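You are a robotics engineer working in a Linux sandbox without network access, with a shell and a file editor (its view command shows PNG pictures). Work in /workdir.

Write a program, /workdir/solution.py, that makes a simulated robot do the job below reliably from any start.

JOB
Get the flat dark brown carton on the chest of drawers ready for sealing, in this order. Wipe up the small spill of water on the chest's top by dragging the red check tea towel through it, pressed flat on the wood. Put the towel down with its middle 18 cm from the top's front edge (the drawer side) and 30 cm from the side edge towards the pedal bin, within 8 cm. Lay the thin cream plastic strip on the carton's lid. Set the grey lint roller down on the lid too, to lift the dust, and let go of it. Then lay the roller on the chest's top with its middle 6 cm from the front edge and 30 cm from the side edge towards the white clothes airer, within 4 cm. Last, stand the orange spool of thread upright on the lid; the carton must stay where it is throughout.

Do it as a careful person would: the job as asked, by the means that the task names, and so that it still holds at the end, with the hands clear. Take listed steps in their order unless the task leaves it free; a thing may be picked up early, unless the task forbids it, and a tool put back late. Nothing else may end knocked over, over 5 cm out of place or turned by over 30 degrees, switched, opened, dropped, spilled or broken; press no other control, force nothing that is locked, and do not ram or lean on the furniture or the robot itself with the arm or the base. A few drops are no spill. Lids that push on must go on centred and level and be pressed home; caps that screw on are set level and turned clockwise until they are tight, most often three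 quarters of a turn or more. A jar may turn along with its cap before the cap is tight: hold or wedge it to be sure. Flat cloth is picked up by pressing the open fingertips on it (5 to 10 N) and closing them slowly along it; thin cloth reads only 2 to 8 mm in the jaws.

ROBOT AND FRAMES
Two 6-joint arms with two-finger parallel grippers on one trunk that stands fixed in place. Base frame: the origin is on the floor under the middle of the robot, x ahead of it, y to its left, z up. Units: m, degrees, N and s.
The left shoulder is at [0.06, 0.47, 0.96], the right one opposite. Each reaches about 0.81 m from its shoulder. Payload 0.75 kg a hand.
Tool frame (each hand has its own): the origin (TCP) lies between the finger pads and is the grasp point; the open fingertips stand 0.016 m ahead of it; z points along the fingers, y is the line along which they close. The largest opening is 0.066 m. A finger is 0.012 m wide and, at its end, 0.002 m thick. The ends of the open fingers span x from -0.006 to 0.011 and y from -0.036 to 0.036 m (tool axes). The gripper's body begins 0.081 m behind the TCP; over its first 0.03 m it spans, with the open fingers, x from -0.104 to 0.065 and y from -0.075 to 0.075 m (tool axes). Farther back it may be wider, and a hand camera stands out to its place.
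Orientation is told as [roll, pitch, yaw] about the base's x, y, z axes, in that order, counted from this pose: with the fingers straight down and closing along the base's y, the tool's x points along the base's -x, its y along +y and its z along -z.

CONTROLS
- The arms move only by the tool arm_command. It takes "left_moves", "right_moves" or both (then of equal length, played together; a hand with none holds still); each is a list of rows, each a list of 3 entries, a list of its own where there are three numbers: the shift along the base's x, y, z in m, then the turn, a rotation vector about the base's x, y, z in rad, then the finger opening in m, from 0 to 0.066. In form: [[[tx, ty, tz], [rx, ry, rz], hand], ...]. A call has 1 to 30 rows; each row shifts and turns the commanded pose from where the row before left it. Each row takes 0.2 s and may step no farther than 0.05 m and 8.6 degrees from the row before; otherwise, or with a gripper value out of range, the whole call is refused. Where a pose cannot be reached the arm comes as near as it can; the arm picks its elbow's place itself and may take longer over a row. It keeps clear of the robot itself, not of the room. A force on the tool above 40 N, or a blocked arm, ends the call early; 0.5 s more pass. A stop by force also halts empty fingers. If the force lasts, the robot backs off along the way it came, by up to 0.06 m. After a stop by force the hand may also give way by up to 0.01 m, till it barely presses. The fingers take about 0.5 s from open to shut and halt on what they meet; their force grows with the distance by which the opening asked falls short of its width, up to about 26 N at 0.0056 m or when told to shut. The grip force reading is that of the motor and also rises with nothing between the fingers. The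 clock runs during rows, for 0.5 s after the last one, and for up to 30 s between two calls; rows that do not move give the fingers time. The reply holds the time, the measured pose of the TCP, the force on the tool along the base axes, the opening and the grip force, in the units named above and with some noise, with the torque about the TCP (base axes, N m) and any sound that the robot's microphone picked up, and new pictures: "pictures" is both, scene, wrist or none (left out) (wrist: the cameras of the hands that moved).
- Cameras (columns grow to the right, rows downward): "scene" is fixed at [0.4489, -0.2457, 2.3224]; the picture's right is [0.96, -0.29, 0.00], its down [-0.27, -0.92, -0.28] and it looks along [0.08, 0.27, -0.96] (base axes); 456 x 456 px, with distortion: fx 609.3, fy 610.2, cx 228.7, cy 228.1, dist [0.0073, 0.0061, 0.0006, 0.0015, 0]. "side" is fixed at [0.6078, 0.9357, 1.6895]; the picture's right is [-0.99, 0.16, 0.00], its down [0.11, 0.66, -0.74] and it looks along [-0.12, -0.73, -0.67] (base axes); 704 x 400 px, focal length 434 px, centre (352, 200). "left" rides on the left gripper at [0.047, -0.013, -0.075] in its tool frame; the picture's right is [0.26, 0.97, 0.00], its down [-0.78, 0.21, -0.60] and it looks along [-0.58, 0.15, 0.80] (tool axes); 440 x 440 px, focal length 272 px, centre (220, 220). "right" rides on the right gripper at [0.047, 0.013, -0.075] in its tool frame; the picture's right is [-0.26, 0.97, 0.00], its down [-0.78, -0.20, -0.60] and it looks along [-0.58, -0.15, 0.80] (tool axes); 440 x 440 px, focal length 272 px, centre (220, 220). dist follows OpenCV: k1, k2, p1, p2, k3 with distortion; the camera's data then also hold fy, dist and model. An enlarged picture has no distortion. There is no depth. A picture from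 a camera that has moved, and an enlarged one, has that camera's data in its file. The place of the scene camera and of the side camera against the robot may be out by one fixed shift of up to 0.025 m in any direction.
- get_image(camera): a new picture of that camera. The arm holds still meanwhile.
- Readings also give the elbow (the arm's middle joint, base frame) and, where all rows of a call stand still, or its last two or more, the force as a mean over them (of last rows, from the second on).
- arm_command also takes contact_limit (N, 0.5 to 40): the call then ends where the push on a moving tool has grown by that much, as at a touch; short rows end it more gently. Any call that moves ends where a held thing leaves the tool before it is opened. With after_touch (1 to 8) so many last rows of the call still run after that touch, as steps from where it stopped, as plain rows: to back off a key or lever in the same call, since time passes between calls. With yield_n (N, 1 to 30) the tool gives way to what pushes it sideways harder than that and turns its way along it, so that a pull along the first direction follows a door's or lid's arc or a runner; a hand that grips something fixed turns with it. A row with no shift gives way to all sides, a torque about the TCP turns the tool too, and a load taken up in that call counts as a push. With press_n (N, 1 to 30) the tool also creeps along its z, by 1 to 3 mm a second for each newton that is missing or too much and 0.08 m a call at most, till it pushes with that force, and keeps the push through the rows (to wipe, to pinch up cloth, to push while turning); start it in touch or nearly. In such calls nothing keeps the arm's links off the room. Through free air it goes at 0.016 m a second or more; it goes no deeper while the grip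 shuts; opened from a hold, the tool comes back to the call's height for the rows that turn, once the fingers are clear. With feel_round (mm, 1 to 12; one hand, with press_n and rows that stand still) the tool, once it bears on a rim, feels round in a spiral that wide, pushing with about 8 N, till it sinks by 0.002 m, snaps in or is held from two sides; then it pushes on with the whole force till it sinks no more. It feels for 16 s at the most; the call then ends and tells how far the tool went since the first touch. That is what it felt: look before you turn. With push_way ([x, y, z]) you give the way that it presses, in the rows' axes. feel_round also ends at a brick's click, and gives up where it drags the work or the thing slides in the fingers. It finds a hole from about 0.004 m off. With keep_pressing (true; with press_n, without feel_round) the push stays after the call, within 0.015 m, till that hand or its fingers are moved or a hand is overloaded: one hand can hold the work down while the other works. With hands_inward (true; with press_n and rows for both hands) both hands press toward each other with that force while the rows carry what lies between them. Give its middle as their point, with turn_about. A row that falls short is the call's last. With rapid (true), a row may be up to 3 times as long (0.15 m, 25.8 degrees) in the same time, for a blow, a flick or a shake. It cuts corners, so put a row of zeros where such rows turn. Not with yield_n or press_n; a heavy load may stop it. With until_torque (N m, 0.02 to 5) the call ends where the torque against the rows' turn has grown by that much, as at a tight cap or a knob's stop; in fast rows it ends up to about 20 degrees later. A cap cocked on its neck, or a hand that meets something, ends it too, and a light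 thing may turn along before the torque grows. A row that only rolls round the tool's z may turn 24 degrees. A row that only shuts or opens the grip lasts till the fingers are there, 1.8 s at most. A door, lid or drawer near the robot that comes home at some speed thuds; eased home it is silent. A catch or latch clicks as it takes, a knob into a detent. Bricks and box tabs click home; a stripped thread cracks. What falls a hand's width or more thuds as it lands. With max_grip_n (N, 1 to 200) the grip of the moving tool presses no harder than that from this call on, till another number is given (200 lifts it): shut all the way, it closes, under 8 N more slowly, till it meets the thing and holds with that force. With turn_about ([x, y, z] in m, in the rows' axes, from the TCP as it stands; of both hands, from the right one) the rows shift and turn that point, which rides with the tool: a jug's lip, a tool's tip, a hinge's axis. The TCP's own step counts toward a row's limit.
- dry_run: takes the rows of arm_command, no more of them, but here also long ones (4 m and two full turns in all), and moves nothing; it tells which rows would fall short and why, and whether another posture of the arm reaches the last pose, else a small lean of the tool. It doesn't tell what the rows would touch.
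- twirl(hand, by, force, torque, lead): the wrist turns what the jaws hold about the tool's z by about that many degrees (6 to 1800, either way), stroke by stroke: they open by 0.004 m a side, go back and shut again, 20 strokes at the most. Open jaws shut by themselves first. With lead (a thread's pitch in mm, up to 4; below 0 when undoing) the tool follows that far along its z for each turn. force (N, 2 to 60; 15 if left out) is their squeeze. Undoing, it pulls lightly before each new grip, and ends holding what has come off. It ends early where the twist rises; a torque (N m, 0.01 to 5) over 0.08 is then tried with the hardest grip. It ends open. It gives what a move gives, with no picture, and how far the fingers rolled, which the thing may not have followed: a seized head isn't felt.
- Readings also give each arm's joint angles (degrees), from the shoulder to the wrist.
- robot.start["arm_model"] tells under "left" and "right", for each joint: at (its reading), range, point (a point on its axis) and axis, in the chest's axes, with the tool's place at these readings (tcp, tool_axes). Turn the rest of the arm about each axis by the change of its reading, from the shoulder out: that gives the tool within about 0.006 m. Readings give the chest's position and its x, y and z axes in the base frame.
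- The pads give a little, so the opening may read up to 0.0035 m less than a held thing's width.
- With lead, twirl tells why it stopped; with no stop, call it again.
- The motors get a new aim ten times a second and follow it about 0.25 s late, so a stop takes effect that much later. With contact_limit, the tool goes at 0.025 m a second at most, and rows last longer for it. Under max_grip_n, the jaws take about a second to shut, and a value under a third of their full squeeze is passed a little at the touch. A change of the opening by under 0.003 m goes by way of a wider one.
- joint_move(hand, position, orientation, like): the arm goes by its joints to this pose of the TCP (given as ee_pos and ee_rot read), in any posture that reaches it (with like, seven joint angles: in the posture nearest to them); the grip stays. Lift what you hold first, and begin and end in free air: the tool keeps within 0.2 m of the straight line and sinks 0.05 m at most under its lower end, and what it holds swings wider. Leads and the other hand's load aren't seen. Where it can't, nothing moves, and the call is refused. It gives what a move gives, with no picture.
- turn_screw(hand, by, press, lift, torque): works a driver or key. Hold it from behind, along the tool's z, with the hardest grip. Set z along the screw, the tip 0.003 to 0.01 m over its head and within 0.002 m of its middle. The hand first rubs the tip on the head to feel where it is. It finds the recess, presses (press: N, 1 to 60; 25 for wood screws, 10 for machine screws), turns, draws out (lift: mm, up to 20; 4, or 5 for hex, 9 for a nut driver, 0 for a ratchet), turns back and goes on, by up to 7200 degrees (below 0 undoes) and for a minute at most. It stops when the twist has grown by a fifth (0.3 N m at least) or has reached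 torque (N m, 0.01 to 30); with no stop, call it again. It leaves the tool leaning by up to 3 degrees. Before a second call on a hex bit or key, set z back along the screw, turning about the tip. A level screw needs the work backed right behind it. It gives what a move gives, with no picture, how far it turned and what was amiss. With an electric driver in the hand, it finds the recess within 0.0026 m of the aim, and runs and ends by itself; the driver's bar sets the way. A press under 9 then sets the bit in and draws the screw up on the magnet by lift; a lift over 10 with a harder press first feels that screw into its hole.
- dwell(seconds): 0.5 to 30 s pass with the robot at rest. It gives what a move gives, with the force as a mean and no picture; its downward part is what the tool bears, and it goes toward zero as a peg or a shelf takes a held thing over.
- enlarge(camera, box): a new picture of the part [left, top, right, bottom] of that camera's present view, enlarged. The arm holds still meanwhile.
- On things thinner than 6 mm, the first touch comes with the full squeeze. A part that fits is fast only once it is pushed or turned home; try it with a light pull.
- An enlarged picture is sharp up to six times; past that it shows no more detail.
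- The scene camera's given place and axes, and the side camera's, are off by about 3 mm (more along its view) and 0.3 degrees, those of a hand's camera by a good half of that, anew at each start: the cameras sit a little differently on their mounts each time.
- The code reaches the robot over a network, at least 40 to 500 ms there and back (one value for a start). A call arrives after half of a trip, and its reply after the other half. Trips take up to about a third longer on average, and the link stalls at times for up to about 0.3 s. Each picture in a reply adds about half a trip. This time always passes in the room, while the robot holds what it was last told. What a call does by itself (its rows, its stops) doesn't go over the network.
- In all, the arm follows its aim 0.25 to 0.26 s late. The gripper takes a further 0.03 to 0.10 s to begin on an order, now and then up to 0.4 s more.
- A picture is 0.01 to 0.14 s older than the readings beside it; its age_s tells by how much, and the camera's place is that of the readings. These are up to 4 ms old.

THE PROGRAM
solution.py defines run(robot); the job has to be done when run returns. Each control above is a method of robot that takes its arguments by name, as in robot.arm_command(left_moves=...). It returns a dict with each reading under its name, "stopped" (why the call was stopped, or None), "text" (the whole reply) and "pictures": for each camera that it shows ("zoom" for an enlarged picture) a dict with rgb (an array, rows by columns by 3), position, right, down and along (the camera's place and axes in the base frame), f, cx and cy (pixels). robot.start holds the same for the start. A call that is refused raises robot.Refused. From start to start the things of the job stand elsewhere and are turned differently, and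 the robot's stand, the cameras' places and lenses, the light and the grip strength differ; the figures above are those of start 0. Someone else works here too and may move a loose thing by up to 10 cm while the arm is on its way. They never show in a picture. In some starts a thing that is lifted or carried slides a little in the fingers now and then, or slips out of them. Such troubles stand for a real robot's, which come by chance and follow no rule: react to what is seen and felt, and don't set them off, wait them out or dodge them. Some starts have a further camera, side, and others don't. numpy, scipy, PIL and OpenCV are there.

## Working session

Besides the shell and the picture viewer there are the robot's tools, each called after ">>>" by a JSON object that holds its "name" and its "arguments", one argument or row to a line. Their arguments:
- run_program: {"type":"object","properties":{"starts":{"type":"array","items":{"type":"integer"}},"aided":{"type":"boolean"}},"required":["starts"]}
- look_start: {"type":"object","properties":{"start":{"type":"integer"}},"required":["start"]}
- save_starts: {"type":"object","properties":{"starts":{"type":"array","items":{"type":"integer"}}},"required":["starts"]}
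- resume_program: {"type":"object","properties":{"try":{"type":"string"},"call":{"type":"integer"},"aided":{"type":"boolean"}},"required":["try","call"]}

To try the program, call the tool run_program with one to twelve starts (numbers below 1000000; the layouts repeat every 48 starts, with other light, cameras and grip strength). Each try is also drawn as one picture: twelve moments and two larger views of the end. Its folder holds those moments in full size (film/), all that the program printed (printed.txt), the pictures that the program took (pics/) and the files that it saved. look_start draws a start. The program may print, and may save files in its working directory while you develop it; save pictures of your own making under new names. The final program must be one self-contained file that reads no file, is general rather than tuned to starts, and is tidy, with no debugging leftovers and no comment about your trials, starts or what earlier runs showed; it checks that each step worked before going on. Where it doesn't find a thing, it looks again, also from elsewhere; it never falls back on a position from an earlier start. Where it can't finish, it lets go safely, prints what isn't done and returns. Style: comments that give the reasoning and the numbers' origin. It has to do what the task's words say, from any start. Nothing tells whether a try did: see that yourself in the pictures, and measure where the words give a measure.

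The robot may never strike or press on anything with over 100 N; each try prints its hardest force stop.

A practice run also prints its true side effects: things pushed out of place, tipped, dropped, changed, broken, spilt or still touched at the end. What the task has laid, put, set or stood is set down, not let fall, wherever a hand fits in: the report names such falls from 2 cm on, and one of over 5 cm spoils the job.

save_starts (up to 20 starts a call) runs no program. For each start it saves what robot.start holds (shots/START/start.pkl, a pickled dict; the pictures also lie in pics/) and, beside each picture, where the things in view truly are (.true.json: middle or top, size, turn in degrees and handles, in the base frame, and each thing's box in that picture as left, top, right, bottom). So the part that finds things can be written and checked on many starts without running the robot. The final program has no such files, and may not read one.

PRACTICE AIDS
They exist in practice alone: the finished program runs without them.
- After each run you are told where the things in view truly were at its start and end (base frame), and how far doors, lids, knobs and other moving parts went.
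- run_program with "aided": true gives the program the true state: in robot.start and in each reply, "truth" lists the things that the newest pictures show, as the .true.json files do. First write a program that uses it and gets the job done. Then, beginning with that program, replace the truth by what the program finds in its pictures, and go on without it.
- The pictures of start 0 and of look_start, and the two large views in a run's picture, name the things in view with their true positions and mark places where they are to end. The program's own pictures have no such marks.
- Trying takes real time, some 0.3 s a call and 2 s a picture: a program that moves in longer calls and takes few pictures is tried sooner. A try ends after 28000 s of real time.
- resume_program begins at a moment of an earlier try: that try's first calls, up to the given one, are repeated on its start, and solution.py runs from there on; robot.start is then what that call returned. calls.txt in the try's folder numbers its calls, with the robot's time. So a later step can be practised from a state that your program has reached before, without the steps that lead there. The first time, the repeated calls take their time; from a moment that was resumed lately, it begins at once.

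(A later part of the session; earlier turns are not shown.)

```bash
cd /workdir/dev; cat src/60_plan.py
```

```text
# ------------------------------------------------------------------ planning
HOVER = 0.09             # the last look is taken from here: the open fingers are then still above the lid
CARRY = 0.04             # a carried thing clears the lid, and the strip on it, by more than the arm's sag
IMPOSSIBLE = 300         # costs from here on mean that something cannot be done


def box_distance(points, boxes):
    """From each set of points (the last axis but one) to the nearest of some boxes, each a pose and a size."""
    columns = np.ascontiguousarray(points.reshape(-1, 3).T, np.float32)
    least = np.inf
    for pose, size in boxes:
        out = np.abs(np.float32(pose.R.T) @ columns - np.float32(pose.p @ pose.R)[:, None]) - np.float32(size)[:, None] / 2
        least = np.minimum(least, np.sum(np.maximum(out, 0) ** 2, 0))
    return np.sqrt(least.reshape(points.shape[:-1]).min(-1))


def cramp(distance, roomy=0.02):
    """The cost of coming this near to something. The hands are placed to about 0.003 m."""
    return 8 * ramp(distance, roomy, 0.003) ** 2 + 12 * ramp(distance, 0.008, 0.003) + 1000 * (distance < 0.003)


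def boxes_of(kind, pose):
    """A box round each part of a thing."""
    ends = [(part.corners.min(0), part.corners.max(0)) for part in kind.parts]
    return [(pose.shifted(pose.R @ (low + high) / 2), high - low) for low, high in ends]


def skin(kind):
    """Points along the long edges of a thing's boxes."""
    ends = [(part.corners.min(0), part.corners.max(0)) for part in kind.parts]
    return np.vstack([grid(np.linspace(low[0], high[0], 7), (low[1], high[1]), (low[2], high[2])) for low, high in ends])


@dataclass
class Spots:
    """Poses that a thing could be put in, and the cost of each."""
    poses: Pose
    cost: np.ndarray
    on_lid: bool

    def plus(self, cost):
        possible = self.cost + cost < IMPOSSIBLE
        return Spots(self.poses[possible], (self.cost + cost)[possible], self.on_lid)

    def off(self, point):
        return np.linalg.norm((self.poses.p - point)[:, :2], axis=1)

    def on_either_end(self):
        flipped = self.poses.R * (-1, 1, -1)
        return Spots(Pose(np.tile(self.poses.p, (2, 1)), np.vstack([self.poses.R, flipped])), np.tile(self.cost, 2), self.on_lid)


class Room:
    """What is known of the chest and the things on it."""

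    def __init__(self, chest):
        self.chest = chest
        self.sheet = Sheet(chest, (0, -CHEST[1] / 2), (CHEST[0], CHEST[1] / 2), 0.002)
        self.top = chest.shifted(chest.R[:, 0] * CHEST[0] / 2)
        self.carton = self.towel = None
        self.things = {}
        self.sides = []          # of the arms that are calibrated

    def supposing(self, kind, pose):
        """The room as it would be with a thing at another pose, or gone."""
        room = copy(self)
        room.things = {each: at for each, at in {**self.things, kind: pose}.items() if at is not None}
        return room

    def at(self, place, height=TOP):
        """A point given by its distance from the front edge and to the left of the middle."""
        return self.chest.world(np.r_[place, height - TOP])

    def on_lid(self, pose):
        return pose.p[..., 2] > LID

    def inside(self, points, lid):
        """How far inside the lid's edges, or the top's, the points are."""
        frame, size = (self.carton, CARTON[:2]) if lid else (self.top, CHEST)
        return (size / 2 - np.abs(frame.local(points)[..., :2])).min(-1)

    def margin(self, kind, poses, lid):
        return self.inside(poses.world(np.outer(kind.feet, (1, 0, 0))), lid).min(-1)

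    def obstacles(self, but, lid):
        """Boxes for all that stands up from the top (or from the lid), apart from one thing."""
        wall = self.top.shifted(self.top.R[:, 0] * (CHEST[0] / 2 + 0.5)), (1, 3, 3)
        airer = self.top.shifted(-self.top.R[:, 1] * (CHEST[1] / 2 + 0.65)), (CHEST[0], 1, 3)   # it stands over 0.15 m off
        things = [b for kind, pose in self.things.items() if kind is not but for b in boxes_of(kind, pose)]
        return [wall, airer] + things + ([] if lid else [(self.carton, CARTON)])

    def distance(self, points, but, lid):
        return box_distance(points, self.obstacles(but, lid))

    def clearing(self, kind):
        """The level shift that takes a thing, as it is lifted, 0.015 m clear of all else and 0.02 m inside the top's edges."""
        thing, shifts = self.things[kind], grid(steps(0.02, 0.004), steps(0.02, 0.004), [0])
        space = np.minimum(self.distance(thing.world(skin(kind)) + shifts[:, None] + 0.02 * UP, kind, False), 0.015)
        inside = np.minimum(self.inside(thing.p + shifts, False), 0.02)
        return shifts[np.argmax(space + inside / 2 - np.linalg.norm(shifts, axis=1) / 10)]

    def hand_cost(self, hands, gap, but, lid):
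        """For the room that the hand has at these poses. The fingers may come down to the surface, the rest may not."""
        below = [(self.carton, CARTON), (self.top.shifted(-UP / 2), np.r_[CHEST, 1])]
        room = box_distance(hands.world(BODY), below + self.obstacles(but, True))
        return np.maximum(cramp(room - 0.004), cramp(self.distance(hands.world(fingers(gap)), but, lid)))

    def spots(self, kind, frame, along, across, turn, lid):
        """The poses in which the thing has support and room, on a grid of places and yaws."""
        x, y, yaw = grid(along, across, np.arange(0, 360, turn)).T
        x, y, _ = frame.world(np.c_[x, y, 0 * x]).T
        poses = kind.resting(0, x, y, LID if lid else TOP, yaw + frame.yaw)
        margin = self.margin(kind, poses, lid)
        return Spots(poses, 6 * ramp(margin, kind.roomy, 0.018) ** 2 + 1000 * (margin < 0.02), lid).plus(
            cramp(self.distance(poses.world(skin(kind)), kind, lid), 0.025))

    def on_cloth(self, poses, start, end):
        """1 where a stretch of a thing's axis meets the towel, falling to 0 at a roller's radius from it."""
        bare = ndimage.distance_transform_edt(~self.towel) * self.sheet.cell
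        axis = poses.world(np.outer(np.linspace(start, end, 7), (1, 0, 0)))
        return ramp(self.sheet.sample(bare, axis).min(1), 0.025, 0) ** 2

    def lid_spots(self, kind):
        spots = self.spots(kind, self.carton, steps(0.15, 0.015), steps(0.075, 0.015), 15, True)
        return spots.plus(6 * spots.off(self.carton.p))

    def goal_spots(self):
        """For the roller: near the goal, with its head on bare wood. Half of the tolerance is left for errors."""
        spots = self.spots(ROLLER, self.chest, *(g + steps(0.02, 0.005) for g in ROLLER_GOAL), 10, False)
        off = spots.off(self.at(ROLLER_GOAL))
        return spots.plus(3 * (off / 0.02) ** 2 + 1000 * (off > 0.021) + 25 * self.on_cloth(spots.poses, 0.005, 0.105))

    def relay_spots(self, kind):
        """Places on the top where a thing can wait for a new grasp. The roller's goal is not among them."""
        spots = self.spots(kind, self.chest, np.arange(0.03, 0.2, 0.02), steps(0.3, 0.02), 15, False)
        at_goal = spots.off(self.at(ROLLER_GOAL)) < ROLLER_WITHIN + 0.012
        return spots.plus(1000 * at_goal + 8 * self.on_cloth(spots.poses, min(kind.feet), max(kind.feet)))


@dataclass
class Plan:
    side: str
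    grip: Pose        # of the hand in the thing's axes
    gap: float        # of the open jaws
    height: float     # at which the thing's underside is carried
    target: Pose
    cost: float


def lifted(side, hands, things, kind, height):
    """The hands raised until the undersides of the things that they hold are at that height.

    An arm that is far out also draws in, so that lifting does not stretch it further.
    """
    rise = height - things.world(skin(kind))[..., 2].min(-1)
    wrist = hands.p - HAND * hands.R[..., 2] - SHOULDER[side]
    out, reach = np.linalg.norm(wrist[..., :2], axis=-1), np.maximum(np.linalg.norm(wrist, axis=-1), 0.55)
    pull = np.maximum(out - np.sqrt(np.maximum(reach ** 2 - (wrist[..., 2] + rise) ** 2, 0)), 0)
    return hands.shifted(rise[..., None] * UP - pull[..., None] * unit(wrist * (1, 1, 0)))


def carrying_height(*on_lid):
    """No higher than the ends of the way call for, so that a thing that slips does not fall far."""
    return (LID if any(on_lid) else TOP) + CARRY


def grips(room, kind, thing, coarse=False):
    """The ways to close across a thing that rests like this: the hand in the thing's axes, its opening, a cost."""
    upright = abs(thing.R[2, 0]) > 0.7
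    yaws = np.arange(0, 360, 15) if upright else thing.yaw + np.array([0, 180])
    leans = [0] if upright else kind.lean * steps(1, 1 if coarse else 1 / 3)
    gaps = np.minimum(kind.width + np.array([0.04, 0.028, 0.02, 0.014]), OPEN)
    tilts = np.arange(-50, 71, 10 if coarse or upright else 5)
    holds = np.unique([min(kind.holds), max(kind.holds)]) if coarse else kind.holds
    yaw, tilt, lean, hold, gap = grid(yaws, tilts, leans, holds, np.unique(gaps)).T
    hands = Pose(thing.world(np.outer(hold, (1, 0, 0))), tool_axes(yaw, tilt, lean))
    # On a low thing the fingertips reach the surface before the thing is level with the grasp point. They keep
    # further off the lid, lest they drag the light carton, and further still beyond an edge, on which they could catch.
    floor, roof = np.percentile(thing.world(skin(kind))[:, 2], (0, 100))
    tips, on_lid = hands.world(fingers(gap)), room.on_lid(thing)
    beyond = np.maximum(0.004 - room.inside(tips, on_lid), 0)
    least = floor + np.where(beyond > 0, 0.005, 0.004 if on_lid else 0.002)
    hands = raised(hands, hands.p[:, 2] + (least - tips[..., 2]).max(-1))
    # Shut on the thing, both fingertips should be below its middle. One that is near its top may pass over it.
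    higher = (hands.world(fingers(kind.width))[..., 2].reshape(len(gap), 5, -1).min(-1).max(-1) - floor) / (roof - floor)
    own = box_distance(hands.world(BODY), boxes_of(kind, thing))
    cost = ((tilt / 35) ** 2 + 2 * (lean / kind.lean) ** 2 + ((hold - kind.holds[0]) / 0.04) ** 2
            + 2.5 * ((gaps[0] - gap) / 0.026) ** 2 + cramp(own - 0.004)
            + 5 * ramp(higher, 0.35, 0.8) ** 2 + 25 * ramp(higher, 0.75, 1)
            + 150 * np.max(beyond * (tips[..., 2] < floor + 0.01), -1))
    return thing.inverse() @ hands[cost < IMPOSSIBLE], gap[cost < IMPOSSIBLE], cost[cost < IMPOSSIBLE]


def holding_cost(room, kind, side, things, grip, gap, height):
    """For coming down to things with a grip, or setting them down: the worst posture and the least room."""
    hands = things @ grip
    stations = (hands.shifted(0.02 * UP), 1), (lifted(side, hands, things, kind, height), 0.8), (raised(hands, TRAVEL), 0.4)
    cost = np.max([Posture(side, station).cost() * weight for station, weight in stations], 0)
    able = cost < IMPOSSIBLE
    if able.any():
        hands, gap, lid = hands[able], np.broadcast_to(gap, able.shape)[able], np.all(room.on_lid(things))
        ways = 0 * UP, 0.025 * UP, 0.03 * away(hands), 0.06 * away(hands)
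        cost[able] += np.max([room.hand_cost(hands.shifted(way), gap, kind, lid) for way in ways], 0)
    return cost


def holding_table(room, kind, side, things, grip, gap, height):
    """The holding cost for each pose (rows) with each grip (columns), worked out in portions to save memory."""
    rows = 1 + 3000 // len(gap)
    return np.vstack([holding_cost(room, kind, side, things[k:k + rows, None], grip, gap, height)
                      for k in range(0, len(things.p), rows)])


def carrying_cost(room, kind, side, grip, ends, height):
    """For the postures and the room on the way up from one end, across and down to the other, and for coming and going."""
    low = [(end @ grip).shifted(0.025 * UP) for end in ends]
    high = [lifted(side, end @ grip, end, kind, height) for end in ends]
    legs = [glide(side, a, b, count) for a, b, count in ((high[0], low[0], 5), (*high, 24), (high[1], low[1], 5))]
    near = min(room.distance(np.hstack([(way @ grip.inverse()).world(skin(kind)), way.world(BODY)]), kind, False).min()
               for way, _ in legs)
    empty = max(glide(side, parking(side), raised(end @ grip, TRAVEL), 24)[1] for end in ends)
    return 0.6 * legs[1][1] + cramp(near) / 2 + 10 * (empty > IMPOSSIBLE)


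def with_sequel(room, kind, spots, later, otherwise):
    """The spots, each with the added cost of the best move from there to one of the later spots.

    Where there is no such move, `otherwise` is added.
    """
    grip, gap, cost = grips(room, kind, kind.resting(0, *room.top.p, 0), coarse=True)
    height = carrying_height(spots.on_lid, later.on_lid)
    onward = np.full(len(spots.cost), float(otherwise))
    for side in room.sides if len(later.cost) else ():
        ends = holding_table(room, kind, side, later.poses, grip, gap, height) + later.cost[:, None]
        end = ends.min(0) + cost
        best = np.argsort(end)[:min(60, np.sum(end < IMPOSSIBLE))]
        if len(best) and len(onward):
            starts = holding_table(room, kind, side, spots.poses, grip[best], gap[best], height)
            onward = np.minimum(onward, np.min(starts + end[best], 1))
    return spots.plus(onward)


def plan_move(room, kind, spots):
    """The cheapest way for one hand to take the thing to one of the spots; None if there is none."""
    # A spool that has fallen over may be stood on either end.
    spots = spots.on_either_end() if kind is SPOOL else spots
    thing, targets = room.things[kind], spots.poses
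    height = carrying_height(room.on_lid(thing), spots.on_lid)
    all_grips, all_gaps, grip_cost = grips(room, kind, thing)
    clear = thing.shifted(room.clearing(kind))
    best = None
    for side in room.sides if len(spots.cost) else ():
        pick = grip_cost + holding_cost(room, kind, side, thing, all_grips, all_gaps, height)
        able = np.argsort(pick)[:min(1000, np.sum(pick < IMPOSSIBLE))]
        if not len(able):
            continue
        grip, gap, pick = all_grips[able], all_gaps[able], pick[able]
        # All pairs of grip and spot are first ranked by the reach alone, which is quick.
        reach = np.float32(cdist(targets.inverse().world(SHOULDER[side] - 0.02 * UP), grip.p - HAND * grip.R[..., 2]))
        too_flat = targets.R[:, 2] @ grip.R[..., 2].T > -0.3
        rough = 8 * ramp(reach, 0.5, 0.596) ** 3 + np.float32(spots.cost[:, None]) + np.float32(pick)
        rough[(reach > 0.596) | too_flat] = IMPOSSIBLE
        t, g = np.unravel_index(np.argsort(rough, axis=None)[:min(6000, np.sum(rough < IMPOSSIBLE))], rough.shape)
        cost = spots.cost[t] + pick[g] + holding_cost(room, kind, side, targets[t], grip[g], gap[g], height)
        # The way between them is slow to work out: only the best 50 get it, or as many as it takes to find one.
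        for rank, k in enumerate(np.argsort(cost)[:min(1000, np.sum(cost < IMPOSSIBLE))]):
            if best and (rank > 50 or cost[k] > best.cost):
                break
            total = cost[k] + carrying_cost(room, kind, side, grip[g[k]], (clear, targets[t[k]]), height)
            if total < (best.cost if best else IMPOSSIBLE):
                best = Plan(side, grip[g[k]], gap[g[k]], height, targets[t[k]], total)
    return best


def plan_route(room, kind, spots, easy=22):
    """The moves that take the thing to one of the spots: one, or two with a new grasp between them, or none.

    A single move is good enough if its own cost is below `easy`.
    """
    direct = plan_move(room, kind, spots)
    if direct is None or direct.cost > spots.cost.min() + easy:
        relays = with_sequel(room, kind, room.relay_spots(kind), spots, IMPOSSIBLE)
        for _ in range(4):
            first = plan_move(room, kind, relays)
            # The second grasp has its own risk, which is taken as a cost of 6.
            if first is None or direct is not None and first.cost + 6 > direct.cost:
                break
            second = plan_move(room.supposing(kind, first.target), kind, spots)
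            if second is not None:
                return [first, second]
            alike = (relays.off(first.target.p) < 0.05) & (relays.poses.R[:, :, 0] @ first.target.R[:, 0] > 0.9)
            relays = relays.plus(1000 * alike)
    return [] if direct is None else [direct]


def roller_spots(room):
    """On the lid, preferably where one grasp can take the roller on to its goal."""
    return with_sequel(room, ROLLER, room.lid_spots(ROLLER), room.goal_spots(), 40)


def strip_spots(room):
    """On the lid, but off the part of it that the roller will need."""
    spots, room = room.lid_spots(STRIP), room.supposing(STRIP, None)
    later = roller_spots(room)
    route = plan_route(room, ROLLER, later) if ROLLER in room.things else []
    roller = route[-1].target if route else later.poses[np.argmin(later.cost)]
    near = box_distance(spots.poses.world(skin(STRIP)), boxes_of(ROLLER, roller))
    return spots.plus(np.minimum(2 * cramp(near, 0.035), 30))


def spool_spots(room):
    return room.lid_spots(SPOOL)


def tips_at(points, axes):
    """Hands with the lower edge of their fingertips at the points."""
    return Pose(points - axes @ (FINGER[1] * (1, 0, 1)), axes)


def touching_cost(room, side, hands, gap, but=None):
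    """For the posture and the room of hands that come down to the top."""
    posture = np.maximum(Posture(side, hands).cost(), 0.4 * Posture(side, raised(hands, TRAVEL)).cost())
    return posture + room.hand_cost(hands, gap, but, False)


def plan_drag(room, points, turns):
    """A cost, a hand and its poses for pressing on the towel at these points while turning by these angles."""
    ways = []
    yaws, tilts = np.arange(0, 360, 10), np.arange(0, 60, 5)
    for side in room.sides:
        costs, stations = [], []
        for point, turn in zip(points, turns):
            yaw, tilt = grid(yaws + turn, tilts).T
            hands = tips_at(point, tool_axes(yaw, tilt))
            cost = touching_cost(room, side, hands, 0.0 if stations else OPEN) + (tilt / 35) ** 2
            cost = cost.reshape(len(yaws), -1)
            costs.append(cost.min(1))
            stations.append(hands[np.arange(len(yaws)) * len(tilts) + cost.argmin(1)])
        cost = np.max(costs, 0) + np.mean(costs, 0)
        ways.append((cost.min(), side, [station[cost.argmin()] for station in stations]))
    return min(ways, key=lambda way: way[0])


def plan_hook(room, way):
    """A cost, a hand and its pose for putting the shut fingertips, edge on, behind the strip as seen from `way`."""
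    strip = room.things[STRIP]
    yaw, tilt, lean, behind = grid(strip.yaw + np.array([0, 180]), steps(50, 10), steps(45, 5), (-0.002, 0.002, 0.006, 0.01)).T
    points = strip.p - np.outer(behind, way)
    hands = tips_at(points, tool_axes(yaw, tilt, lean))
    cost = (tilt / 35) ** 2 + (lean / 35) ** 2 - 2000 * behind + 1000 * (room.inside(points, False) < 0.015)
    costs = {side: cost + touching_cost(room, side, hands, 0.0, STRIP) for side in room.sides}
    side = min(costs, key=lambda side: costs[side].min())
    return costs[side].min(), side, hands[costs[side].argmin()]


def plan_look(side, point, turn=0, liked=0):
    """A pose above everything from which the hand's camera sees the point, as near and steeply as the arm allows.

    The camera looks 37 degrees further ahead than the fingers point, and sees as far to either side.
    `turn` and the `liked` tilt vary the posture.
    """
    x, y, z, tilt = grid(np.arange(0.2, 0.6, 0.02), steps(0.8, 0.02), (TRAVEL, TRAVEL + 0.04), liked + np.arange(0, 35, 5)).T
    sight = point - np.c_[x, y, z + 0.075]
    slant = np.degrees(np.arctan2(np.linalg.norm(sight[:, :2], axis=1), -sight[:, 2]))
    out = heading(np.c_[x, y] - SHOULDER[side][:2])
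    hands = Pose(np.c_[x, y, z], tool_axes(heading(sight) + turn, tilt))
    aside = (heading(sight) - out + 180) % 360 - 180
    cost = (Posture(side, hands).cost() + ((slant - 22 - tilt) / 12) ** 2 + (slant / 25) ** 2 + ((tilt - liked) / 25) ** 2
            + (aside / 90) ** 2 + 1000 * (x > point[0]))
    return hands[np.argmin(cost)]
```

```bash
cd /workdir/dev; cat src/70_eyes.py src/80_job.py
```

```text
# ------------------------------------------------------------------ looking
# Each arm's errors are its six joints' zeros and the shift of the frame, which both arms share.
ERRORS = {"left": np.r_[0:6, 12:15], "right": np.r_[6:15]}


class Eyes:
    """Keeps the room up to date from the cameras."""

    def __init__(self, robot, arms):
        self.robot, self.arms = robot, arms
        self.room = self.move = self.scene = self.white = None
        # The normal equations for the arms' errors; they begin as the prior, 1 for each.
        self.normal, self.total = np.eye(15), np.zeros(15)

    def overview(self):
        return View(self.robot.get_image(camera="scene")["pictures"]["scene"], self.move)

    def zoom(self, point, half):
        """An enlarged scene picture that reaches `half` m to all sides of a point."""
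        size = self.scene.shape[0]
        reach = min(half * self.scene.focal / self.scene.camera.local(point)[2], size / 2)
        x, y = np.clip(self.scene.pixels(point), reach, size - reach)
        frame = [int(v) for v in (x - reach, y - reach, x + reach, y + reach)]
        return View(self.robot.enlarge(camera="scene", box=frame)["pictures"]["zoom"], self.move)

    def survey(self):
        """Takes both hands out of the way and finds the towel, the carton and the three things."""
        for arm in self.arms.values():
            arm.park()
        for _ in range(3):
            picture = self.robot.get_image(camera="scene")["pictures"]["scene"]
            if self.room is None:
                found = find_chest(picture)
                if found is None:
                    continue
                self.room, self.move = Room(found[0]), found[1]
            self.scene = View(picture, self.move)
            towel = find_towel(self.scene, self.room.sheet)
            if towel is not None:
                self.room.towel, self.white = towel
                if self.find_carton():
                    break
        else:
            raise GiveUp("the chest with the towel and the carton is not to be seen")
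        for kind in (ROLLER, SPOOL, STRIP):
            self.find(kind)
        dbg('survey', self)  #DBG

    def find_carton(self):
        room = self.room
        pose, score = (None, 0) if room.carton is None else refine(self.scene, BOX, room.carton, 0.006, 1)
        if score < 0.5:
            pose, score = search(self.scene, BOX, self.white, room.sheet.points(TOP)[::4, ::4].reshape(-1, 3))
        if score > 0.25:
            room.carton = pose
        return score > 0.25

    def places(self):
        """Points 0.004 m apart on the lid and on the rest of the top."""
        places = self.room.sheet.points(TOP)[::2, ::2].reshape(-1, 3)
        on_lid = np.all(np.abs(self.room.carton.local(places)[:, :2]) < CARTON[:2] / 2, 1)
        return places + np.outer(on_lid, UP * CARTON[2])

    def hiding(self, view, kind, on_lid):
        """The pixels in which a thing cannot show: those of the other things and, if it is lower, of the lid."""
        pieces = [pose.world(part.corners) for other, pose in self.room.things.items()
                  if other is not kind for part in other.parts]
        if not on_lid:
            pieces.append(self.room.carton.world(BOX.parts[0].corners))
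        return np.any([covers(view, piece) for piece in pieces] + [np.zeros(view.shape, bool)], 0)

    def seek(self, view, kind, white, places, hidden=False):
        """The likeliest pose of the thing at these places, and its score."""
        on_lid = places[:, 2] > LID - 0.01
        return max((search(view, kind, white, places[on_lid == lid], hidden | self.hiding(view, kind, lid))
                    for lid in (False, True)), key=lambda fit: fit[1])

    def on_towel(self, places):
        return (self.room.sheet.sample(grow(self.room.towel, 1), places) > 0.5) & (places[:, 2] < LID - 0.01)

    def confirm(self, view, kind, pose, least, hidden=False, share=0.85):
        """Enters the thing at about that pose if that share of its outline shows there. Tells whether it did."""
        on_lid = self.room.on_lid(pose)
        hidden = hidden | self.hiding(view, kind, on_lid)
        width = 1.5 * view.pixel(pose.p)
        pose, _ = refine(view, kind, pose, 0.003, 1, hidden, edge_score)
        # Glare has the colour of a pale thing and can draw its fit lengthwise; the faint edges still tell its ends.
        along = np.outer(steps(0.04, 0.002), pose.R[:, 0] * (1, 1, 0))
        scores = edge_score(view, kind, pose, along, width, hidden, share)
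        best = np.argmax(scores - np.linalg.norm(along, axis=1) / 2)
        pose, sharp = pose.shifted(along[best]), scores[best]
        dbg('find', self, kind, pose, 0, sharp)  #DBG
        # A stretch of floor between an edge and a joint of the tiles looks like the strip, but has no support.
        if sharp > least and self.room.inside(pose.p, on_lid) > -0.002:
            self.room.things[kind] = pose
        return kind in self.room.things

    def find(self, kind, share=0.85):
        """Looks for the thing where it should be, then everywhere. Each likely pose is put to the test of a close-up."""
        last, places = self.room.things.pop(kind, None), self.places()

        def near(pose):
            return np.linalg.norm((places - pose.p)[:, :2], axis=1) < 0.025

        # The towel's own stripes pass for a pale thing, so on the towel is the last place to look.
        cloth, untried = self.on_towel(places), np.ones(len(places), bool)
        for among in ([] if last is None else [near(last)]) + [~cloth, ~cloth, ~cloth, cloth]:
            guess, score = self.seek(self.scene, kind, self.white, places[among & untried])
            if score < 0.1:
                continue
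            view = self.zoom(guess.p, 0.07 if kind is SPOOL else 0.15)
            pose, score = self.seek(view, kind, self.white, places[near(guess)])
            if score > 0.15 and self.confirm(view, kind, pose, kind.sharp[0], share=share):
                return
            untried &= ~near(guess)

    def find_by_hand(self, arm, kind):
        """Searches a new picture of the hand's camera for the thing. Tells whether it is there."""
        view, places = arm.look(), self.places()
        hidden, places = finger_mask(view, arm), places[~self.on_towel(places)]
        for _ in range(3):
            pose, score = self.seek(view, kind, arm.white, places, hidden)
            if score < 0.1 or self.confirm(view, kind, pose, max(kind.sharp), hidden):
                break
            places = places[np.linalg.norm((places - pose.p)[:, :2], axis=1) > 0.04]
        return kind in self.room.things

    def close_look(self, arm, kind, expected, reach):
        """The pose of a thing as the hand's camera sees it, or None if it is not within about `reach` of the expected one."""
        view = arm.look()
        hidden = finger_mask(view, arm) | self.hiding(view, kind, True)
        pose, score = refine(view, kind, expected, reach, 3, hidden, edge_score, True)
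        # A wrong fit can match in part. The standing spool's inner rings pass for the outline of one that is
        # further off, and a lying thing that has been pushed lengthwise still fits with its sides.
        if pose.R[2, 0] > 0.7:
            line, width, allowed = np.outer(np.arange(0, 0.021, 0.002), unit(view.camera.p - pose.p)), 0.0015, 0.03
        else:
            line, width, allowed = np.outer(steps(0.1, 0.004), pose.R[:, 0]), 0.003, 0.012
        rival = pose.shifted(line[np.argmax(edge_score(view, kind, pose, line, width, hidden))])
        rival, better = refine(view, kind, rival, 0.006, 3, hidden, edge_score, True)
        dbg('close', score, better, np.linalg.norm(rival.p - pose.p))  #DBG
        if better > score + 0.06:
            pose, score = rival, better * (np.linalg.norm(rival.p - pose.p) < allowed)
        return pose if score > kind.sharp[1] else None

    def blocked(self, view):
        """The pixels in which the carton and the things hide the top."""
        return self.hiding(view, None, False) | covers(view, self.room.carton.world(box(*CARTON)))

    def towel_middle(self):
        return self.room.sheet.flat[self.room.towel].mean(0)

    def wet(self, view, hidden=False):
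        """The dullness of the bare wood that a camera sees."""
        sheet = self.room.sheet
        # The towel's pale hem is found to about 0.01 m.
        covered = grow(self.room.towel, 0.01 / sheet.cell) | (view.sample(~(hidden | self.blocked(view)), sheet.points(TOP)) < 0.99)
        return dullness(view, sheet, ~grow(np.pad(covered[1:-1, 1:-1], 1, constant_values=True), 0.008 / sheet.cell))

    def calibrate(self, arm, least):
        """Lets the hand look at the towel from three postures and uses the pictures that match its map by `least`.

        False if the towel has been moved meanwhile.
        """
        room = self.room
        middle = room.at(self.towel_middle())
        pattern = Pattern(self.zoom(middle, 0.3), room.sheet, room.towel)
        for turn, tilt in ((0, 30), (-15, 0), (15, 10)):
            arm.travel(plan_look(arm.side, middle, turn, tilt))
            view, hand = arm.look(), arm.pose
            if not pattern.unmoved(self.overview()):
                return False
            twist, weight, match = pattern.sight(arm, view, finger_mask(view, arm) | self.blocked(view))
            dbg('sight', arm, twist, match)  #DBG
            if match > least:
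                # Sag and play, which no constant error of a joint explains, add some 0.3 degrees and 0.0015 m of doubt.
                play = np.diag(np.r_[[np.radians(0.3)] * 3, [0.0015] * 3] ** 2)
                weight = np.linalg.inv(np.linalg.inv(weight + np.eye(6)) + play)
                J = np.zeros((6, 15))
                J[:, ERRORS[arm.side]] = Posture(arm.side, arm.reading).errors(arm.reading.p)
                self.normal += J.T @ weight @ J
                self.total += J.T @ weight @ twist
                for each in self.arms.values():
                    each.errors = np.linalg.solve(self.normal, self.total)[ERRORS[each.side]]
                view.camera = arm.pose @ hand.inverse() @ view.camera
                arm.white = pattern.white(view)
        dbg('calibrated', arm)  #DBG
        return True

    def adopt_shift(self):
        """Puts the scene camera where the arms have found it to be, so that the plans know how far they have to reach."""
        shift = -np.linalg.solve(self.normal, self.total)[12:] * SHIFT * (1, 1, 0)
        self.move, self.room = self.move.shifted(shift), Room(self.room.chest.shifted(shift))
        for arm in self.arms.values():
            arm.errors[6:8] = 0
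        self.survey()

# ------------------------------------------------------------------ the job
TRIES = 7        # for each step, relays and second looks included
WET = 0.015      # water is duller than this even under glare; the wood's own grain is not


@dataclass
class Load:
    """A thing in a hand."""
    arm: Arm
    kind: Kind
    held: Pose        # of the thing in the tool's axes
    home: Pose        # where it was taken from
    plan: Plan

    @property
    def gripped(self):
        return abs(self.arm.gap - self.kind.width) < 0.008


@dataclass
class Step:
    name: str
    attempt: Callable     # tells whether it went all the way
    miss: Callable        # how far the result is from being right; 0 or less if it is
    lasts: bool           # whether the result must still hold at the end
    done: bool = False
    tries: int = 0


class Job:
    def __init__(self, robot):
        self.arms = {side: Arm(robot, side) for side in SHOULDER}
        self.eyes = Eyes(robot, self.arms)
        self.load = self.spill = self.doubted = self.relayed = None
        self.hooks = self.higher = 0

    @property
    def room(self):
        return self.eyes.room

    def ready(self, side):
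        """The arm, with the other one out of its way."""
        for other in self.arms.values():
            if other.side != side:
                other.park()
        return self.arms[side]

    def look_at(self, place):
        """Takes the nearer hand to where its camera sees a place on the top."""
        point = self.room.at(place)
        arm = self.ready(min(self.room.sides, key=lambda side: np.linalg.norm(point - SHOULDER[side])))
        arm.travel(plan_look(arm.side, point))
        return arm

    def prepare(self):
        """Calibrates both arms while the towel is still flat. An arm that is too far off to manage that is not used."""
        eyes = self.eyes
        eyes.survey()
        middle = self.room.at(eyes.towel_middle())
        for side in sorted(SHOULDER, key=lambda side: np.linalg.norm(middle - SHOULDER[side])):
            # A true fit matches by 0.95 from near by, but by as little as 0.4 in a blurred picture from afar.
            for least in (0.5, 0.4, 0.33):
                if not eyes.calibrate(self.ready(side), least):
                    eyes.survey()
                elif self.arms[side].white is not None:
                    break
        eyes.adopt_shift()
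        self.room.sides = [side for side, arm in self.arms.items() if arm.white is not None]
        if not self.room.sides:
            raise GiveUp("neither hand's camera can make out the towel")

    # ---- the towel
    def drag(self, side, stations):
        """Pinches the towel at the first station and drags it through the others, pressed on the wood."""
        dbg('drag', self, side, stations)  #DBG
        arm, start = self.ready(side), stations[0]
        pattern = Pattern(self.eyes.scene, self.room.sheet, self.room.towel)
        arm.travel(start.shifted(0.04 * away(start)), opening=0.06)
        if not pattern.unmoved(self.eyes.overview()):
            raise Hitch("the towel has been moved")
        down = dict(push_way=[0, 0, -1])
        for force in (7, 9):
            arm.settle(start.shifted(0.02 * UP), 0.006, tries=2, speed=0.08, opening=0.06)
            arm.follow(start.shifted(0.001 * UP), speed=0.04)
            arm.follow(pause=5, press_n=force, **down)
            arm.follow(pause=12, opening=0.0, press_n=force, **down)
            # A fold reads 0.002 m, empty jaws 0.0003. Unpinched, the cloth still follows the pressing tips.
            dbg('pinch', arm)  #DBG
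            if arm.gap > 0.001 or force == 9:
                break
            arm.settle(start.shifted(0.025 * UP), 0.012, tries=2, speed=0.08)
        for station in stations[1:]:
            for _ in range(2):
                if not arm.follow(station.shifted((arm.pose.p[2] - station.p[2]) * UP), speed=0.05, press_n=5, **down):
                    break
            dbg('station', self, arm)  #DBG
        arm.follow(arm.pose.shifted(0.012 * UP))
        arm.follow(pause=4, opening=0.045)
        arm.settle(arm.pose.shifted(0.03 * UP), 0.015, tries=2, speed=0.08)

    def drag_by_best(self, spots, cost, course):
        """Drags the towel by the cheapest of the spots from which a hand can follow course(spot)."""
        plans = []
        for _ in range(8):
            spot = spots[np.argmin(cost)]
            places, turns = course(spot)
            strain, side, stations = plan_drag(self.room, [self.room.at(place) for place in places], turns)
            plans.append((strain + cost.min(), side, stations))
            cost = cost + IMPOSSIBLE * (np.linalg.norm(spots - spot, axis=1) < 0.02)
        strain, side, stations = min(plans, key=lambda plan: plan[0])
        if strain > IMPOSSIBLE:
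            raise GiveUp("no hand can drag the towel there")
        self.drag(side, stations)

    def inside_hems(self, by):
        sheet = self.room.sheet
        return sheet.flat[ndimage.distance_transform_edt(self.room.towel) * sheet.cell > by]

    def find_spill(self):
        """The cells of the spill and how dull it is; the hand cameras look if the scene camera shows none."""
        eyes = self.eyes
        wet = eyes.wet(eyes.scene)
        for left in (0, 0.2, -0.2):
            if wet.max() <= WET:
                arm = self.look_at((0.1, left))
                view = arm.look()
                wet = eyes.wet(view, finger_mask(view, arm))
        if wet.max() <= WET:
            raise GiveUp("the spill is not to be seen")
        labels = ndimage.label(wet > wet.max() / 2)[0]
        return labels == labels.flat[np.argmax(wet)], wet.max()

    def wipe(self):
        room = self.room
        self.spill = self.spill or self.find_spill()
        spill, middle = room.sheet.flat[self.spill[0]].mean(0), self.eyes.towel_middle()
        dbg('spill', spill, self.spill[1], self.spill[0].sum())  #DBG

        def course(corner):
            # The strokes cover the spill's length; then the corner goes back, to bare the spill and the roller's goal.
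            places = np.array([corner] + [spill + (0, left) for left in (0.005, 0.025, -0.025, 0.01)] + [spill + (0.085, 0)])
            # A sheet dragged at r from its middle turns by r x d / (r^2 + g^2), g being 0.155 m for this towel.
            r, d = corner - middle, places - corner
            return places, np.degrees((r[0] * d[:, 1] - r[1] * d[:, 0]) / (r @ r + 0.155 ** 2))

        # Led by a corner, the towel swings round and spares the things along the front edge. The
        # corner is the one near the spill and far from the roller, pressed 0.04 m inside its hems.
        spots = self.inside_hems(0.04)
        cost = 150 * np.linalg.norm(spots - spill, axis=1) - 200 * np.linalg.norm(spots - middle, axis=1)
        if ROLLER in room.things:
            cost -= 30 * np.linalg.norm(spots - room.chest.local(room.things[ROLLER].p)[:2], axis=1)
        self.drag_by_best(spots, cost - cost.min(), course)
        return True

    def still_wet(self):
        """The share of the spill that is left, beyond a few drops."""
        patch, dull = self.spill
        left = self.eyes.wet(self.eyes.scene)[patch]
        dbg('left', left.max(), np.mean(left > dull / 2), np.mean(self.room.towel[patch]))  #DBG
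        return np.mean(left > max(dull / 2, WET)) - 0.05

    def towel_miss(self):
        """The middle of the towel's outline is found to about 0.01 m."""
        return np.linalg.norm(self.eyes.towel_middle() - TOWEL_GOAL) - (TOWEL_WITHIN - 0.012)

    def put_towel(self):
        """Pulls the towel nearer to its place, if the wiping did not leave it there."""
        if self.towel_miss() > 0:
            middle = self.eyes.towel_middle()
            # It is aimed 0.025 m behind the goal, to keep it off the things along the front edge.
            way = TOWEL_GOAL + (0.025, 0) - middle
            # Pulled on the line through its middle it does not turn. The cloth ahead of the pinch
            # rucks up rather than pushes, so well inside the hem it leaves the roller alone.
            spots = self.inside_hems(0.05)
            cost = 100 * np.linalg.norm(spots - middle - 0.04 * unit(way), axis=1)
            self.drag_by_best(spots, cost, lambda spot: ([spot, spot + way], [0, 0]))
        return True

    # ---- the other things
    def locate(self, kind):
        """The thing's pose. If the scene camera missed it, it looks again, and then the hands go and look."""
        things = self.room.things
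        if kind not in things:
            self.eyes.survey()
        for place in ((0.06, -0.3), (0.06, -0.1), (0.25, -0.26), (0.06, 0.2), (0.2, -0.05)):
            if kind in things or self.eyes.find_by_hand(self.look_at(place), kind):
                return things[kind]
        # Right against the carton or another thing, only half of its outline shows.
        self.eyes.survey()
        self.eyes.find(kind, share=0.5)
        if kind not in things:
            raise GiveUp(f"the {kind.name} is not to be seen")
        return things[kind]

    def approach(self, arm, kind, grip, gap):
        """Takes the hand down to a pose in the thing's axes, looking again at each stage. Returns the thing's pose."""
        thing = self.room.things[kind]
        # If the hand's camera doubted this very pose and the scene camera has found it again, it is
        # the hand that is off: it then searches more widely, and goes on even if it sees nothing.
        sure = self.doubted is not None and np.linalg.norm(self.doubted.p - thing.p) < 0.006
        for distance, reach in ((HOVER, 0.03 if sure else 0.009), (0.045, 0.003), (0.018, 0.003)):
            hand = thing @ grip
            stage = hand.shifted(distance * away(hand))
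            if distance == HOVER:
                arm.travel(stage, opening=OPEN)
            else:
                arm.sink(stage, 0.004)
            seen = self.eyes.close_look(arm, kind, thing, reach)
            dbg('hover', self, arm, kind, thing, seen, distance)  #DBG
            if seen is not None:
                thing = seen
            elif not sure:
                self.doubted = self.room.things[kind]
                raise Hitch(f"the {kind.name} is not where it was")
            if distance == HOVER:
                hand = thing @ grip
                arm.follow(hand.shifted(0.075 * away(hand)), opening=gap, pause=2)
        arm.sink((thing @ grip).shifted(self.higher * UP), 0.003)
        dbg('at', self, arm, kind, thing @ grip)  #DBG
        return thing

    def pick(self, arm, kind, plan):
        """Takes the thing and lifts it."""
        thing = self.approach(arm, kind, plan.grip, plan.gap)
        arm.follow(pause=5, opening=max(kind.width - 0.008, 0))
        arm.follow(pause=1, opening=0.0)
        # The jaws draw the thing to their middle, wherever the hand has gone meanwhile.
        self.load = Load(arm, kind, Pose(arm.pose.local(thing.p) * (1, 0, 1), plan.grip.R.T), thing, plan)
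        dbg('closed', self, arm, kind)  #DBG
        # Jaws that stay wide have caught on an edge, and empty ones have passed over the thing: the next grasp allows for it.
        self.higher = 0 if self.load.gripped else np.clip(self.higher + 0.003 * np.sign(arm.gap - kind.width), -0.006, 0.006)
        self.check_grip()
        thing = thing.shifted(self.room.clearing(kind))
        hand = thing @ plan.grip
        arm.follow(hand.shifted(0.035 * UP), speed=0.06)
        self.check_grip()
        arm.settle(lifted(arm.side, hand, thing, kind, plan.height), 0.012, tries=3, speed=0.12)

    def check_grip(self):
        if not self.load.gripped:
            dbg('lost', self.load.arm)  #DBG
            raise Hitch(f"the {self.load.kind.name} is not in the hand")

    def set_down(self, target):
        """Carries the load over the target and lowers it there in stages, so that the joints' friction is mended on the way."""
        load = self.load
        arm, hand = load.arm, target @ load.held.inverse()
        self.check_grip()
        arm.reach(lifted(arm.side, hand, target, load.kind, load.plan.height))
        dbg('over', self, arm, load)  #DBG
        for height, within, tries in ((0.025, 0.004, 2), (0.009, 0.003, 2), (0, 0.003, 1)):
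            self.check_grip()
            arm.settle(hand.shifted(height * UP), within, tries, speed=0.07)
        dbg('down', self, arm, load.kind, hand)  #DBG
        self.check_grip()
        self.room.things[load.kind] = target
        self.release()

    def release(self):
        """Opens slowly and draws the hand away. The jaws widen only once it begins to rise, lest a fingertip drag the carton."""
        arm, gap = self.load.arm, self.load.plan.gap
        arm.opening = max(arm.gap - 0.006, 0)
        arm.follow(pause=4, opening=min(arm.gap + 0.008, OPEN))
        self.load = None
        start = arm.pose
        arm.follow(start.shifted(0.012 * UP), speed=0.03)
        arm.follow(start.shifted(0.014 * UP), speed=0.03, pause=2, opening=max(gap, arm.opening))
        arm.follow(start.shifted(0.014 * UP + 0.06 * away(start)), speed=0.08)

    def let_go(self):
        """After a trouble: a thing that is still held goes back to where it came from, and the jaws open."""
        if self.load is not None and self.load.gripped:
            self.set_down(self.load.home)
        elif self.load is not None:
            self.release()

    def free_strip(self):
        """Hooks the strip out with the shut fingertips, when it lies too near something for an open finger to fit."""
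        room, strip = self.room, self.room.things[STRIP]
        shifts = np.outer(steps(0.04, 0.005), strip.R[:, 1])
        spots = Pose(strip.p + shifts, np.tile(strip.R, (len(shifts), 1, 1)))
        # A finger needs 0.04 m beside the carton; the strip's middle keeps 0.018 m from the top's edge.
        space = np.minimum(room.distance(spots.world(skin(STRIP)), STRIP, False), 0.04)
        space -= room.inside(spots.p, False) < 0.018
        shift = shifts[np.argmax(space - np.linalg.norm(shifts, axis=1) / 10)]
        way = np.sign(shift @ strip.R[:, 1]) * strip.R[:, 1]
        cost, side, start = plan_hook(room, way)
        if cost > IMPOSSIBLE or not shift.any():
            raise GiveUp("no hand can take the strip from where it is to its place")
        # Tips that land on the strip only slide off it, so they use up their clearance, and more at each attempt.
        self.hooks += 1
        start = start.shifted(-0.004 * self.hooks * way)
        dbg('drag', self, side, [start])  #DBG
        arm = self.ready(side)
        arm.travel(start.shifted(0.05 * away(start)), opening=0.0)
        arm.sink(start.shifted(0.025 * away(start)), 0.003)
        arm.follow(start.shifted(0.006 * UP), speed=0.03)
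        arm.follow(pause=5, press_n=3, push_way=[0, 0, -1])
        arm.follow(arm.pose.shifted(shift), speed=0.02, press_n=1, push_way=[0, 0, -1])
        arm.settle(arm.pose.shifted(0.03 * UP), 0.015, tries=2, speed=0.06)

    def move(self, kind, spots):
        """Takes the thing to one of spots(room), or else to a place on the top from which a new grasp can.

        Tells whether it went the whole way.
        """
        self.locate(kind)
        # After one relay any single move will do, so that the thing is not passed round for ever.
        route = plan_route(self.room, kind, spots(self.room), IMPOSSIBLE if self.relayed is kind else 22)
        if not route and kind is STRIP:
            self.free_strip()
            return False
        if not route:
            raise GiveUp(f"no hand can take the {kind.name} from where it is to its place")
        plan, direct = route[0], len(route) == 1
        dbg('plan', self, kind, plan, direct)  #DBG
        self.pick(self.ready(plan.side), kind, plan)
        self.set_down(plan.target)
        self.relayed = None if direct else kind
        return direct

    def lid_miss(self, kind):
        """How far the thing is from resting as it should, 0.005 m inside the lid's edges."""
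        pose = self.locate(kind)
        upright = pose.R[2, 0] > 0.7
        return 0.005 - self.room.margin(kind, pose, True) if self.room.on_lid(pose) and upright == (kind is SPOOL) else 1

    def roller_miss(self):
        """The roller's middle is found to a few millimetres; 0.01 m of the tolerance is left for that."""
        pose = self.locate(ROLLER)
        return np.linalg.norm((pose.p - self.room.at(ROLLER_GOAL))[:2]) - (ROLLER_WITHIN - 0.01) + self.room.on_lid(pose)

    def steps(self):
        return [Step("wipe up the spill", self.wipe, self.still_wet, False),
                Step("put the towel in its place", self.put_towel, self.towel_miss, True),
                Step("lay the strip on the lid", lambda: self.move(STRIP, strip_spots), lambda: self.lid_miss(STRIP), True),
                Step("set the roller on the lid", lambda: self.move(ROLLER, roller_spots), lambda: self.lid_miss(ROLLER), False),
                Step("lay the roller in its place", lambda: self.move(ROLLER, Room.goal_spots), self.roller_miss, True),
                Step("stand the spool on the lid", lambda: self.move(SPOOL, spool_spots), lambda: self.lid_miss(SPOOL), True)]

    def work(self, step):
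        """Makes one attempt at a step, takes the hands away and looks whether it worked."""
        step.tries += 1
        if step.tries > TRIES:
            raise GiveUp(f"{TRIES} attempts to {step.name} did not work")
        try:
            went = step.attempt()
        except Hitch as hitch:
            print(f"Looking again: {hitch}.")
            dbg('HITCH', hitch)  #DBG
            self.let_go()
            went = False
        if not (went and all(arm.parked for arm in self.arms.values())):
            self.eyes.survey()
        step.done = went and step.miss() <= 0
        dbg('done' if step.done else 'again', step.name)  #DBG


def run(robot):
    job = Job(robot)
    todo = job.steps()
    todo = dbg('steps', todo) or todo  #DBG
    try:
        job.prepare()
        carton = job.room.carton
        while not all(step.done for step in todo):
            job.work(next(step for step in todo if not step.done))
            # Before the last step and after it, what was done earlier is checked again.
            for step in todo[:-1] if all(step.done for step in todo[:-1]) else ():
                step.done = not step.lasts or step.miss() < 0.01
        for arm in job.arms.values():
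            arm.park()
    except (GiveUp, robot.Refused) as trouble:
        print(f"Stopped: {trouble}. Not done: {'; '.join(step.name for step in todo if not step.done)}.")
        with suppress(GiveUp, robot.Refused):
            job.let_go()
            for arm in job.arms.values():
                arm.park()
    else:
        moved = np.linalg.norm(job.room.carton.p - carton.p)
        print("All done." if moved < 0.015 else f"All steps are done, but the carton has moved by {moved:.3f} m.")
```

```bash
cd /workdir/dev; cat tail_dev.py; cat lg.sh; cat moves.py
```

```text
# ---- development only
import pickle, time, traceback
class Rec:
    log=[]; T={}; n=0; t0=time.time(); clock=0
    def __init__(s,r): s.r=r; s.start=r.start; s.Refused=r.Refused; s.note('start',{},r.start)
    def note(s,name,kw,r):
        for t in r.get('truth',[]): Rec.T[t['name']]=t
        Rec.clock=r.get('clock',Rec.clock)
        if r.get('pictures'): Rec.log.append((name,Rec.n,dict(Rec.T),r)); Rec.last=r['pictures']
    def __getattr__(s,name):
        def f(**kw):
            r=getattr(s.r,name)(**kw); Rec.n+=1; s.note(name,kw,r); return r
        return f
NAMES={'strip':'plastic strip','roller':'lint roller','spool':'thread spool','carton':'brown carton'}
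ST={}
def say(*a):
    with open('log.txt','a') as f: print(f'{Rec.n:3d} {Rec.clock:5.1f}',*a,file=f)
def mm(v): return '['+' '.join(f'{x*1000:.0f}' for x in v)+']'
def tshift():
    c=Rec.T.get('chest of drawers top'); return ST['room'].chest.p-(np.array(c['top'])-[0.223,0,0]) if c else None
def terr(kind,pose):
    t=Rec.T.get(NAMES[kind.name])
    if t is None or pose is None or 'room' not in ST or tshift() is None: return ''
    a=(pose.yaw-t['yaw']+90)%180-90
    return f"err{mm(pose.p-tshift()-t['centre'])}"+(f' {a:.0f}deg' if kind is not SPOOL else '')+f" tilt{t['tilt']}"
def tuv(name):
    t=Rec.T.get(name); c=Rec.T.get('chest of drawers top')
    return '' if not t or not c else mm(np.array(t['centre'])-np.array(c['top'])+[0.223,0,0])+f"y{t.get('yaw','')} t{t.get('tilt','')}"
def inhand(arm):
    k=ST.get('kind')
    if k is None or tshift() is None or NAMES[k.name] not in Rec.T: return ''
    t=Rec.T[NAMES[k.name]]; d=arm.pose.local(np.array(t['centre'])+tshift())
    c=Rec.T.get('brown carton'); cm=np.linalg.norm(np.array(c['centre'])-ST.setdefault('c0',np.array(c['centre']))) if c else 0
    return (f"IN{mm(d)}t{t['tilt']}y{t['yaw']:.0f}" if np.linalg.norm(d)<0.15 else '')+(f' CARTON{cm*1000:.0f}' if cm>0.0015 else '')
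def dbg(tag,*a):
    if tag=='move':
        arm,goal,n,opt=a; r=arm.reply; h=arm.side
        e='' if goal is None else f"e{mm(arm.pose.p-goal.p)} {Rotation.from_matrix(arm.pose.R@goal.R.T).magnitude()*57.3:.1f}d"
        say('    mv',h[0],n,mm(ST['room'].chest.local(arm.pose.p)) if 'room' in ST else '',e,'F',np.round(r[h+'_wrist_force']).astype(int).tolist(),'g',r[h+'_finger_gap'],f'r{Posture(h,arm.reading).reach:.3f}',opt.get('press_n',''),opt.get('contact_limit',''),inhand(arm),('STOP '+r['stopped']) if r['stopped'] else '')
    elif tag=='find':
        e,k,p,s,sh=a; ST['room']=e.room; say('  find',k.name,f'{s:.2f}/{sh:.2f}',terr(k,p))
    elif tag=='survey':
        e=a[0]; ST['room']=e.room; say('survey towel',mm(e.towel_middle()),'true',tuv('red check tea towel'),'carton',terr(BOX,e.room.carton),tuv('brown carton'),*[f'| {k} {tuv(NAMES[k])}' for k in('strip','roller','spool')],f'real{time.time()-Rec.t0:.0f}')
        Rec.log.append(('survey',Rec.n,dict(Rec.T),dict(chest=(e.room.chest.p,e.room.chest.R),move=e.move.p,white=e.white)))
    elif tag=='sight': arm,x,m=a; say('  sight',arm.side,np.degrees(x[:3]).round(1),mm(x[3:]),f'{m:.2f}'); Rec.log.append(('sight',Rec.n,dict(Rec.T),dict(side=arm.side,errors=arm.errors,reply=arm.reply,shift=tshift())))
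    elif tag=='calibrated': say('  cal',(a[0].errors*[1,.6,.6,3,2,2.5,15,15,4]).round(1).tolist(),'shift',mm(tshift()) if tshift() is not None else '')
    elif tag=='plan':
        j,k,p,d=a; ST['kind']=k; r=j.room; h=r.things[k]@p.grip; g=p.target@p.grip
        say('plan',k.name,p.side,'' if d else 'RELAY',f"c{p.cost:.0f} g{p.gap*1000:.0f} x{p.grip.p[0]*1000:.0f} t{np.degrees(np.arccos(min(-h.R[2,2],1))):.0f} l{abs(np.degrees(np.arcsin(h.R[2,1]))):.0f} r{Posture(p.side,h).reach:.2f}/{Posture(p.side,g).reach:.2f} >{mm(r.chest.local(p.target.p))} y{p.target.yaw:.0f}")
    elif tag=='hover':
        j,arm,k,old,new,d=a; s,b,dd=ST['close']; new=new or old; say('  hover',k.name,f'{d*1000:.0f}',f'{s:.2f}',f'({b-s:+.2f}@{dd*1000:.0f})' if b>s+0.03 else '','moved',mm(new.p-old.p),terr(k,new))
        Rec.log.append(('hover',Rec.n,dict(Rec.T),dict(kind=k.name,side=arm.side,errors=arm.errors,reply=dict(arm.reply,pictures=Rec.last),old=(old.p,old.R),shift=tshift(),dist=d)))
    elif tag in('at','down'): j,arm,k,h=a; say(' ',tag,'off(tool)',mm(h.local(arm.pose.p)),tuv(NAMES[k.name]))
    elif tag=='closed': j,arm,k=a; say('  closed',arm.gap,tuv(NAMES[k.name]))
    elif tag=='steps': return a[0][SKIP:UPTO]
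    elif tag=='station':
        j,arm=a
        if TRACE: j.eyes.overview(); say('  station',tuv('red check tea towel'),'roller',tuv('lint roller'),'strip',tuv('plastic strip'))
    elif tag=='over':
        j,arm,l=a; arm.look(); say('  over',inhand(arm),'held',mm(l.held.p))
        Rec.log.append(('over',Rec.n,dict(Rec.T),dict(kind=l.kind.name,side=arm.side,errors=arm.errors,reply=dict(arm.reply,pictures=Rec.last),held=(l.held.p,l.held.R),shift=tshift())))
    elif tag=='close': ST['close']=a
    elif tag=='pinch': say('  pinch',a[0].gap)
    elif tag=='lost': say('  LOST',a[0].reply['stopped'])
    elif tag=='drag': j,side,st=a; say('drag',side,*[f"{mm(j.room.chest.local(s.p)[:2])}y{heading(s.R[:,1])-90:.0f}t{np.degrees(np.arccos(min(-s.R[2,2],1))):.0f}r{Posture(side,s).reach:.2f}" for s in st])
    else: say(tag,*a)
TRACE=UPTO<=2
_run=run
def run(robot):
    try: _run(Rec(robot))
    except Exception: say(traceback.format_exc()); print(traceback.format_exc()[-600:])
    finally: pickle.dump(Rec.log,open('log.pkl','wb')); say(f'end real{time.time()-Rec.t0:.0f} cpu{time.process_time():.0f}')
#!/bin/bash
# brief log of a run
grep -v -e "   mv " -e "  sight" -e " done " /workdir/runs/$1/log.txt | sed -e 's/survey towel.*| strip/sv strip/' -e 's/ real[0-9]*$//' | awk '$3=="find"{next} {print}' | cut -c1-${2:-170}
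import re,glob,sys,numpy as np
for f in sorted(sum((glob.glob(f'/workdir/runs/{p}*/log.txt') for p in sys.argv[1:]),[])):
    last=None; ev=[]; plan=''
    for l in open(f):
        if ' plan ' in l: plan=' '.join(l.split()[3:6])
        if 'HITCH' in l: ev.append(l.split('HITCH')[1].strip())
        if 'STOP' in l and 'force' in l: print(f[14:26],'STOP',l[:110])
        if ' survey towel' in l:
            cur={k:(np.array(list(map(int,p.split()))),y) for k,p,y in re.findall(r'\| (\w+) \[(.*?)\]y(\S+)',l)}
            if last:
                for k in cur:
                    d=np.linalg.norm(cur[k][0]-last[k][0])
                    if d>6 and (ev or k not in plan) or (ev and k in plan): print(f[14:26],l.split()[0],plan,'|',k,last[k][0],last[k][1],'->',cur[k][0],cur[k][1],round(d),[e[-14:] for e in ev])
            last=cur; ev=[]; plan=''
```

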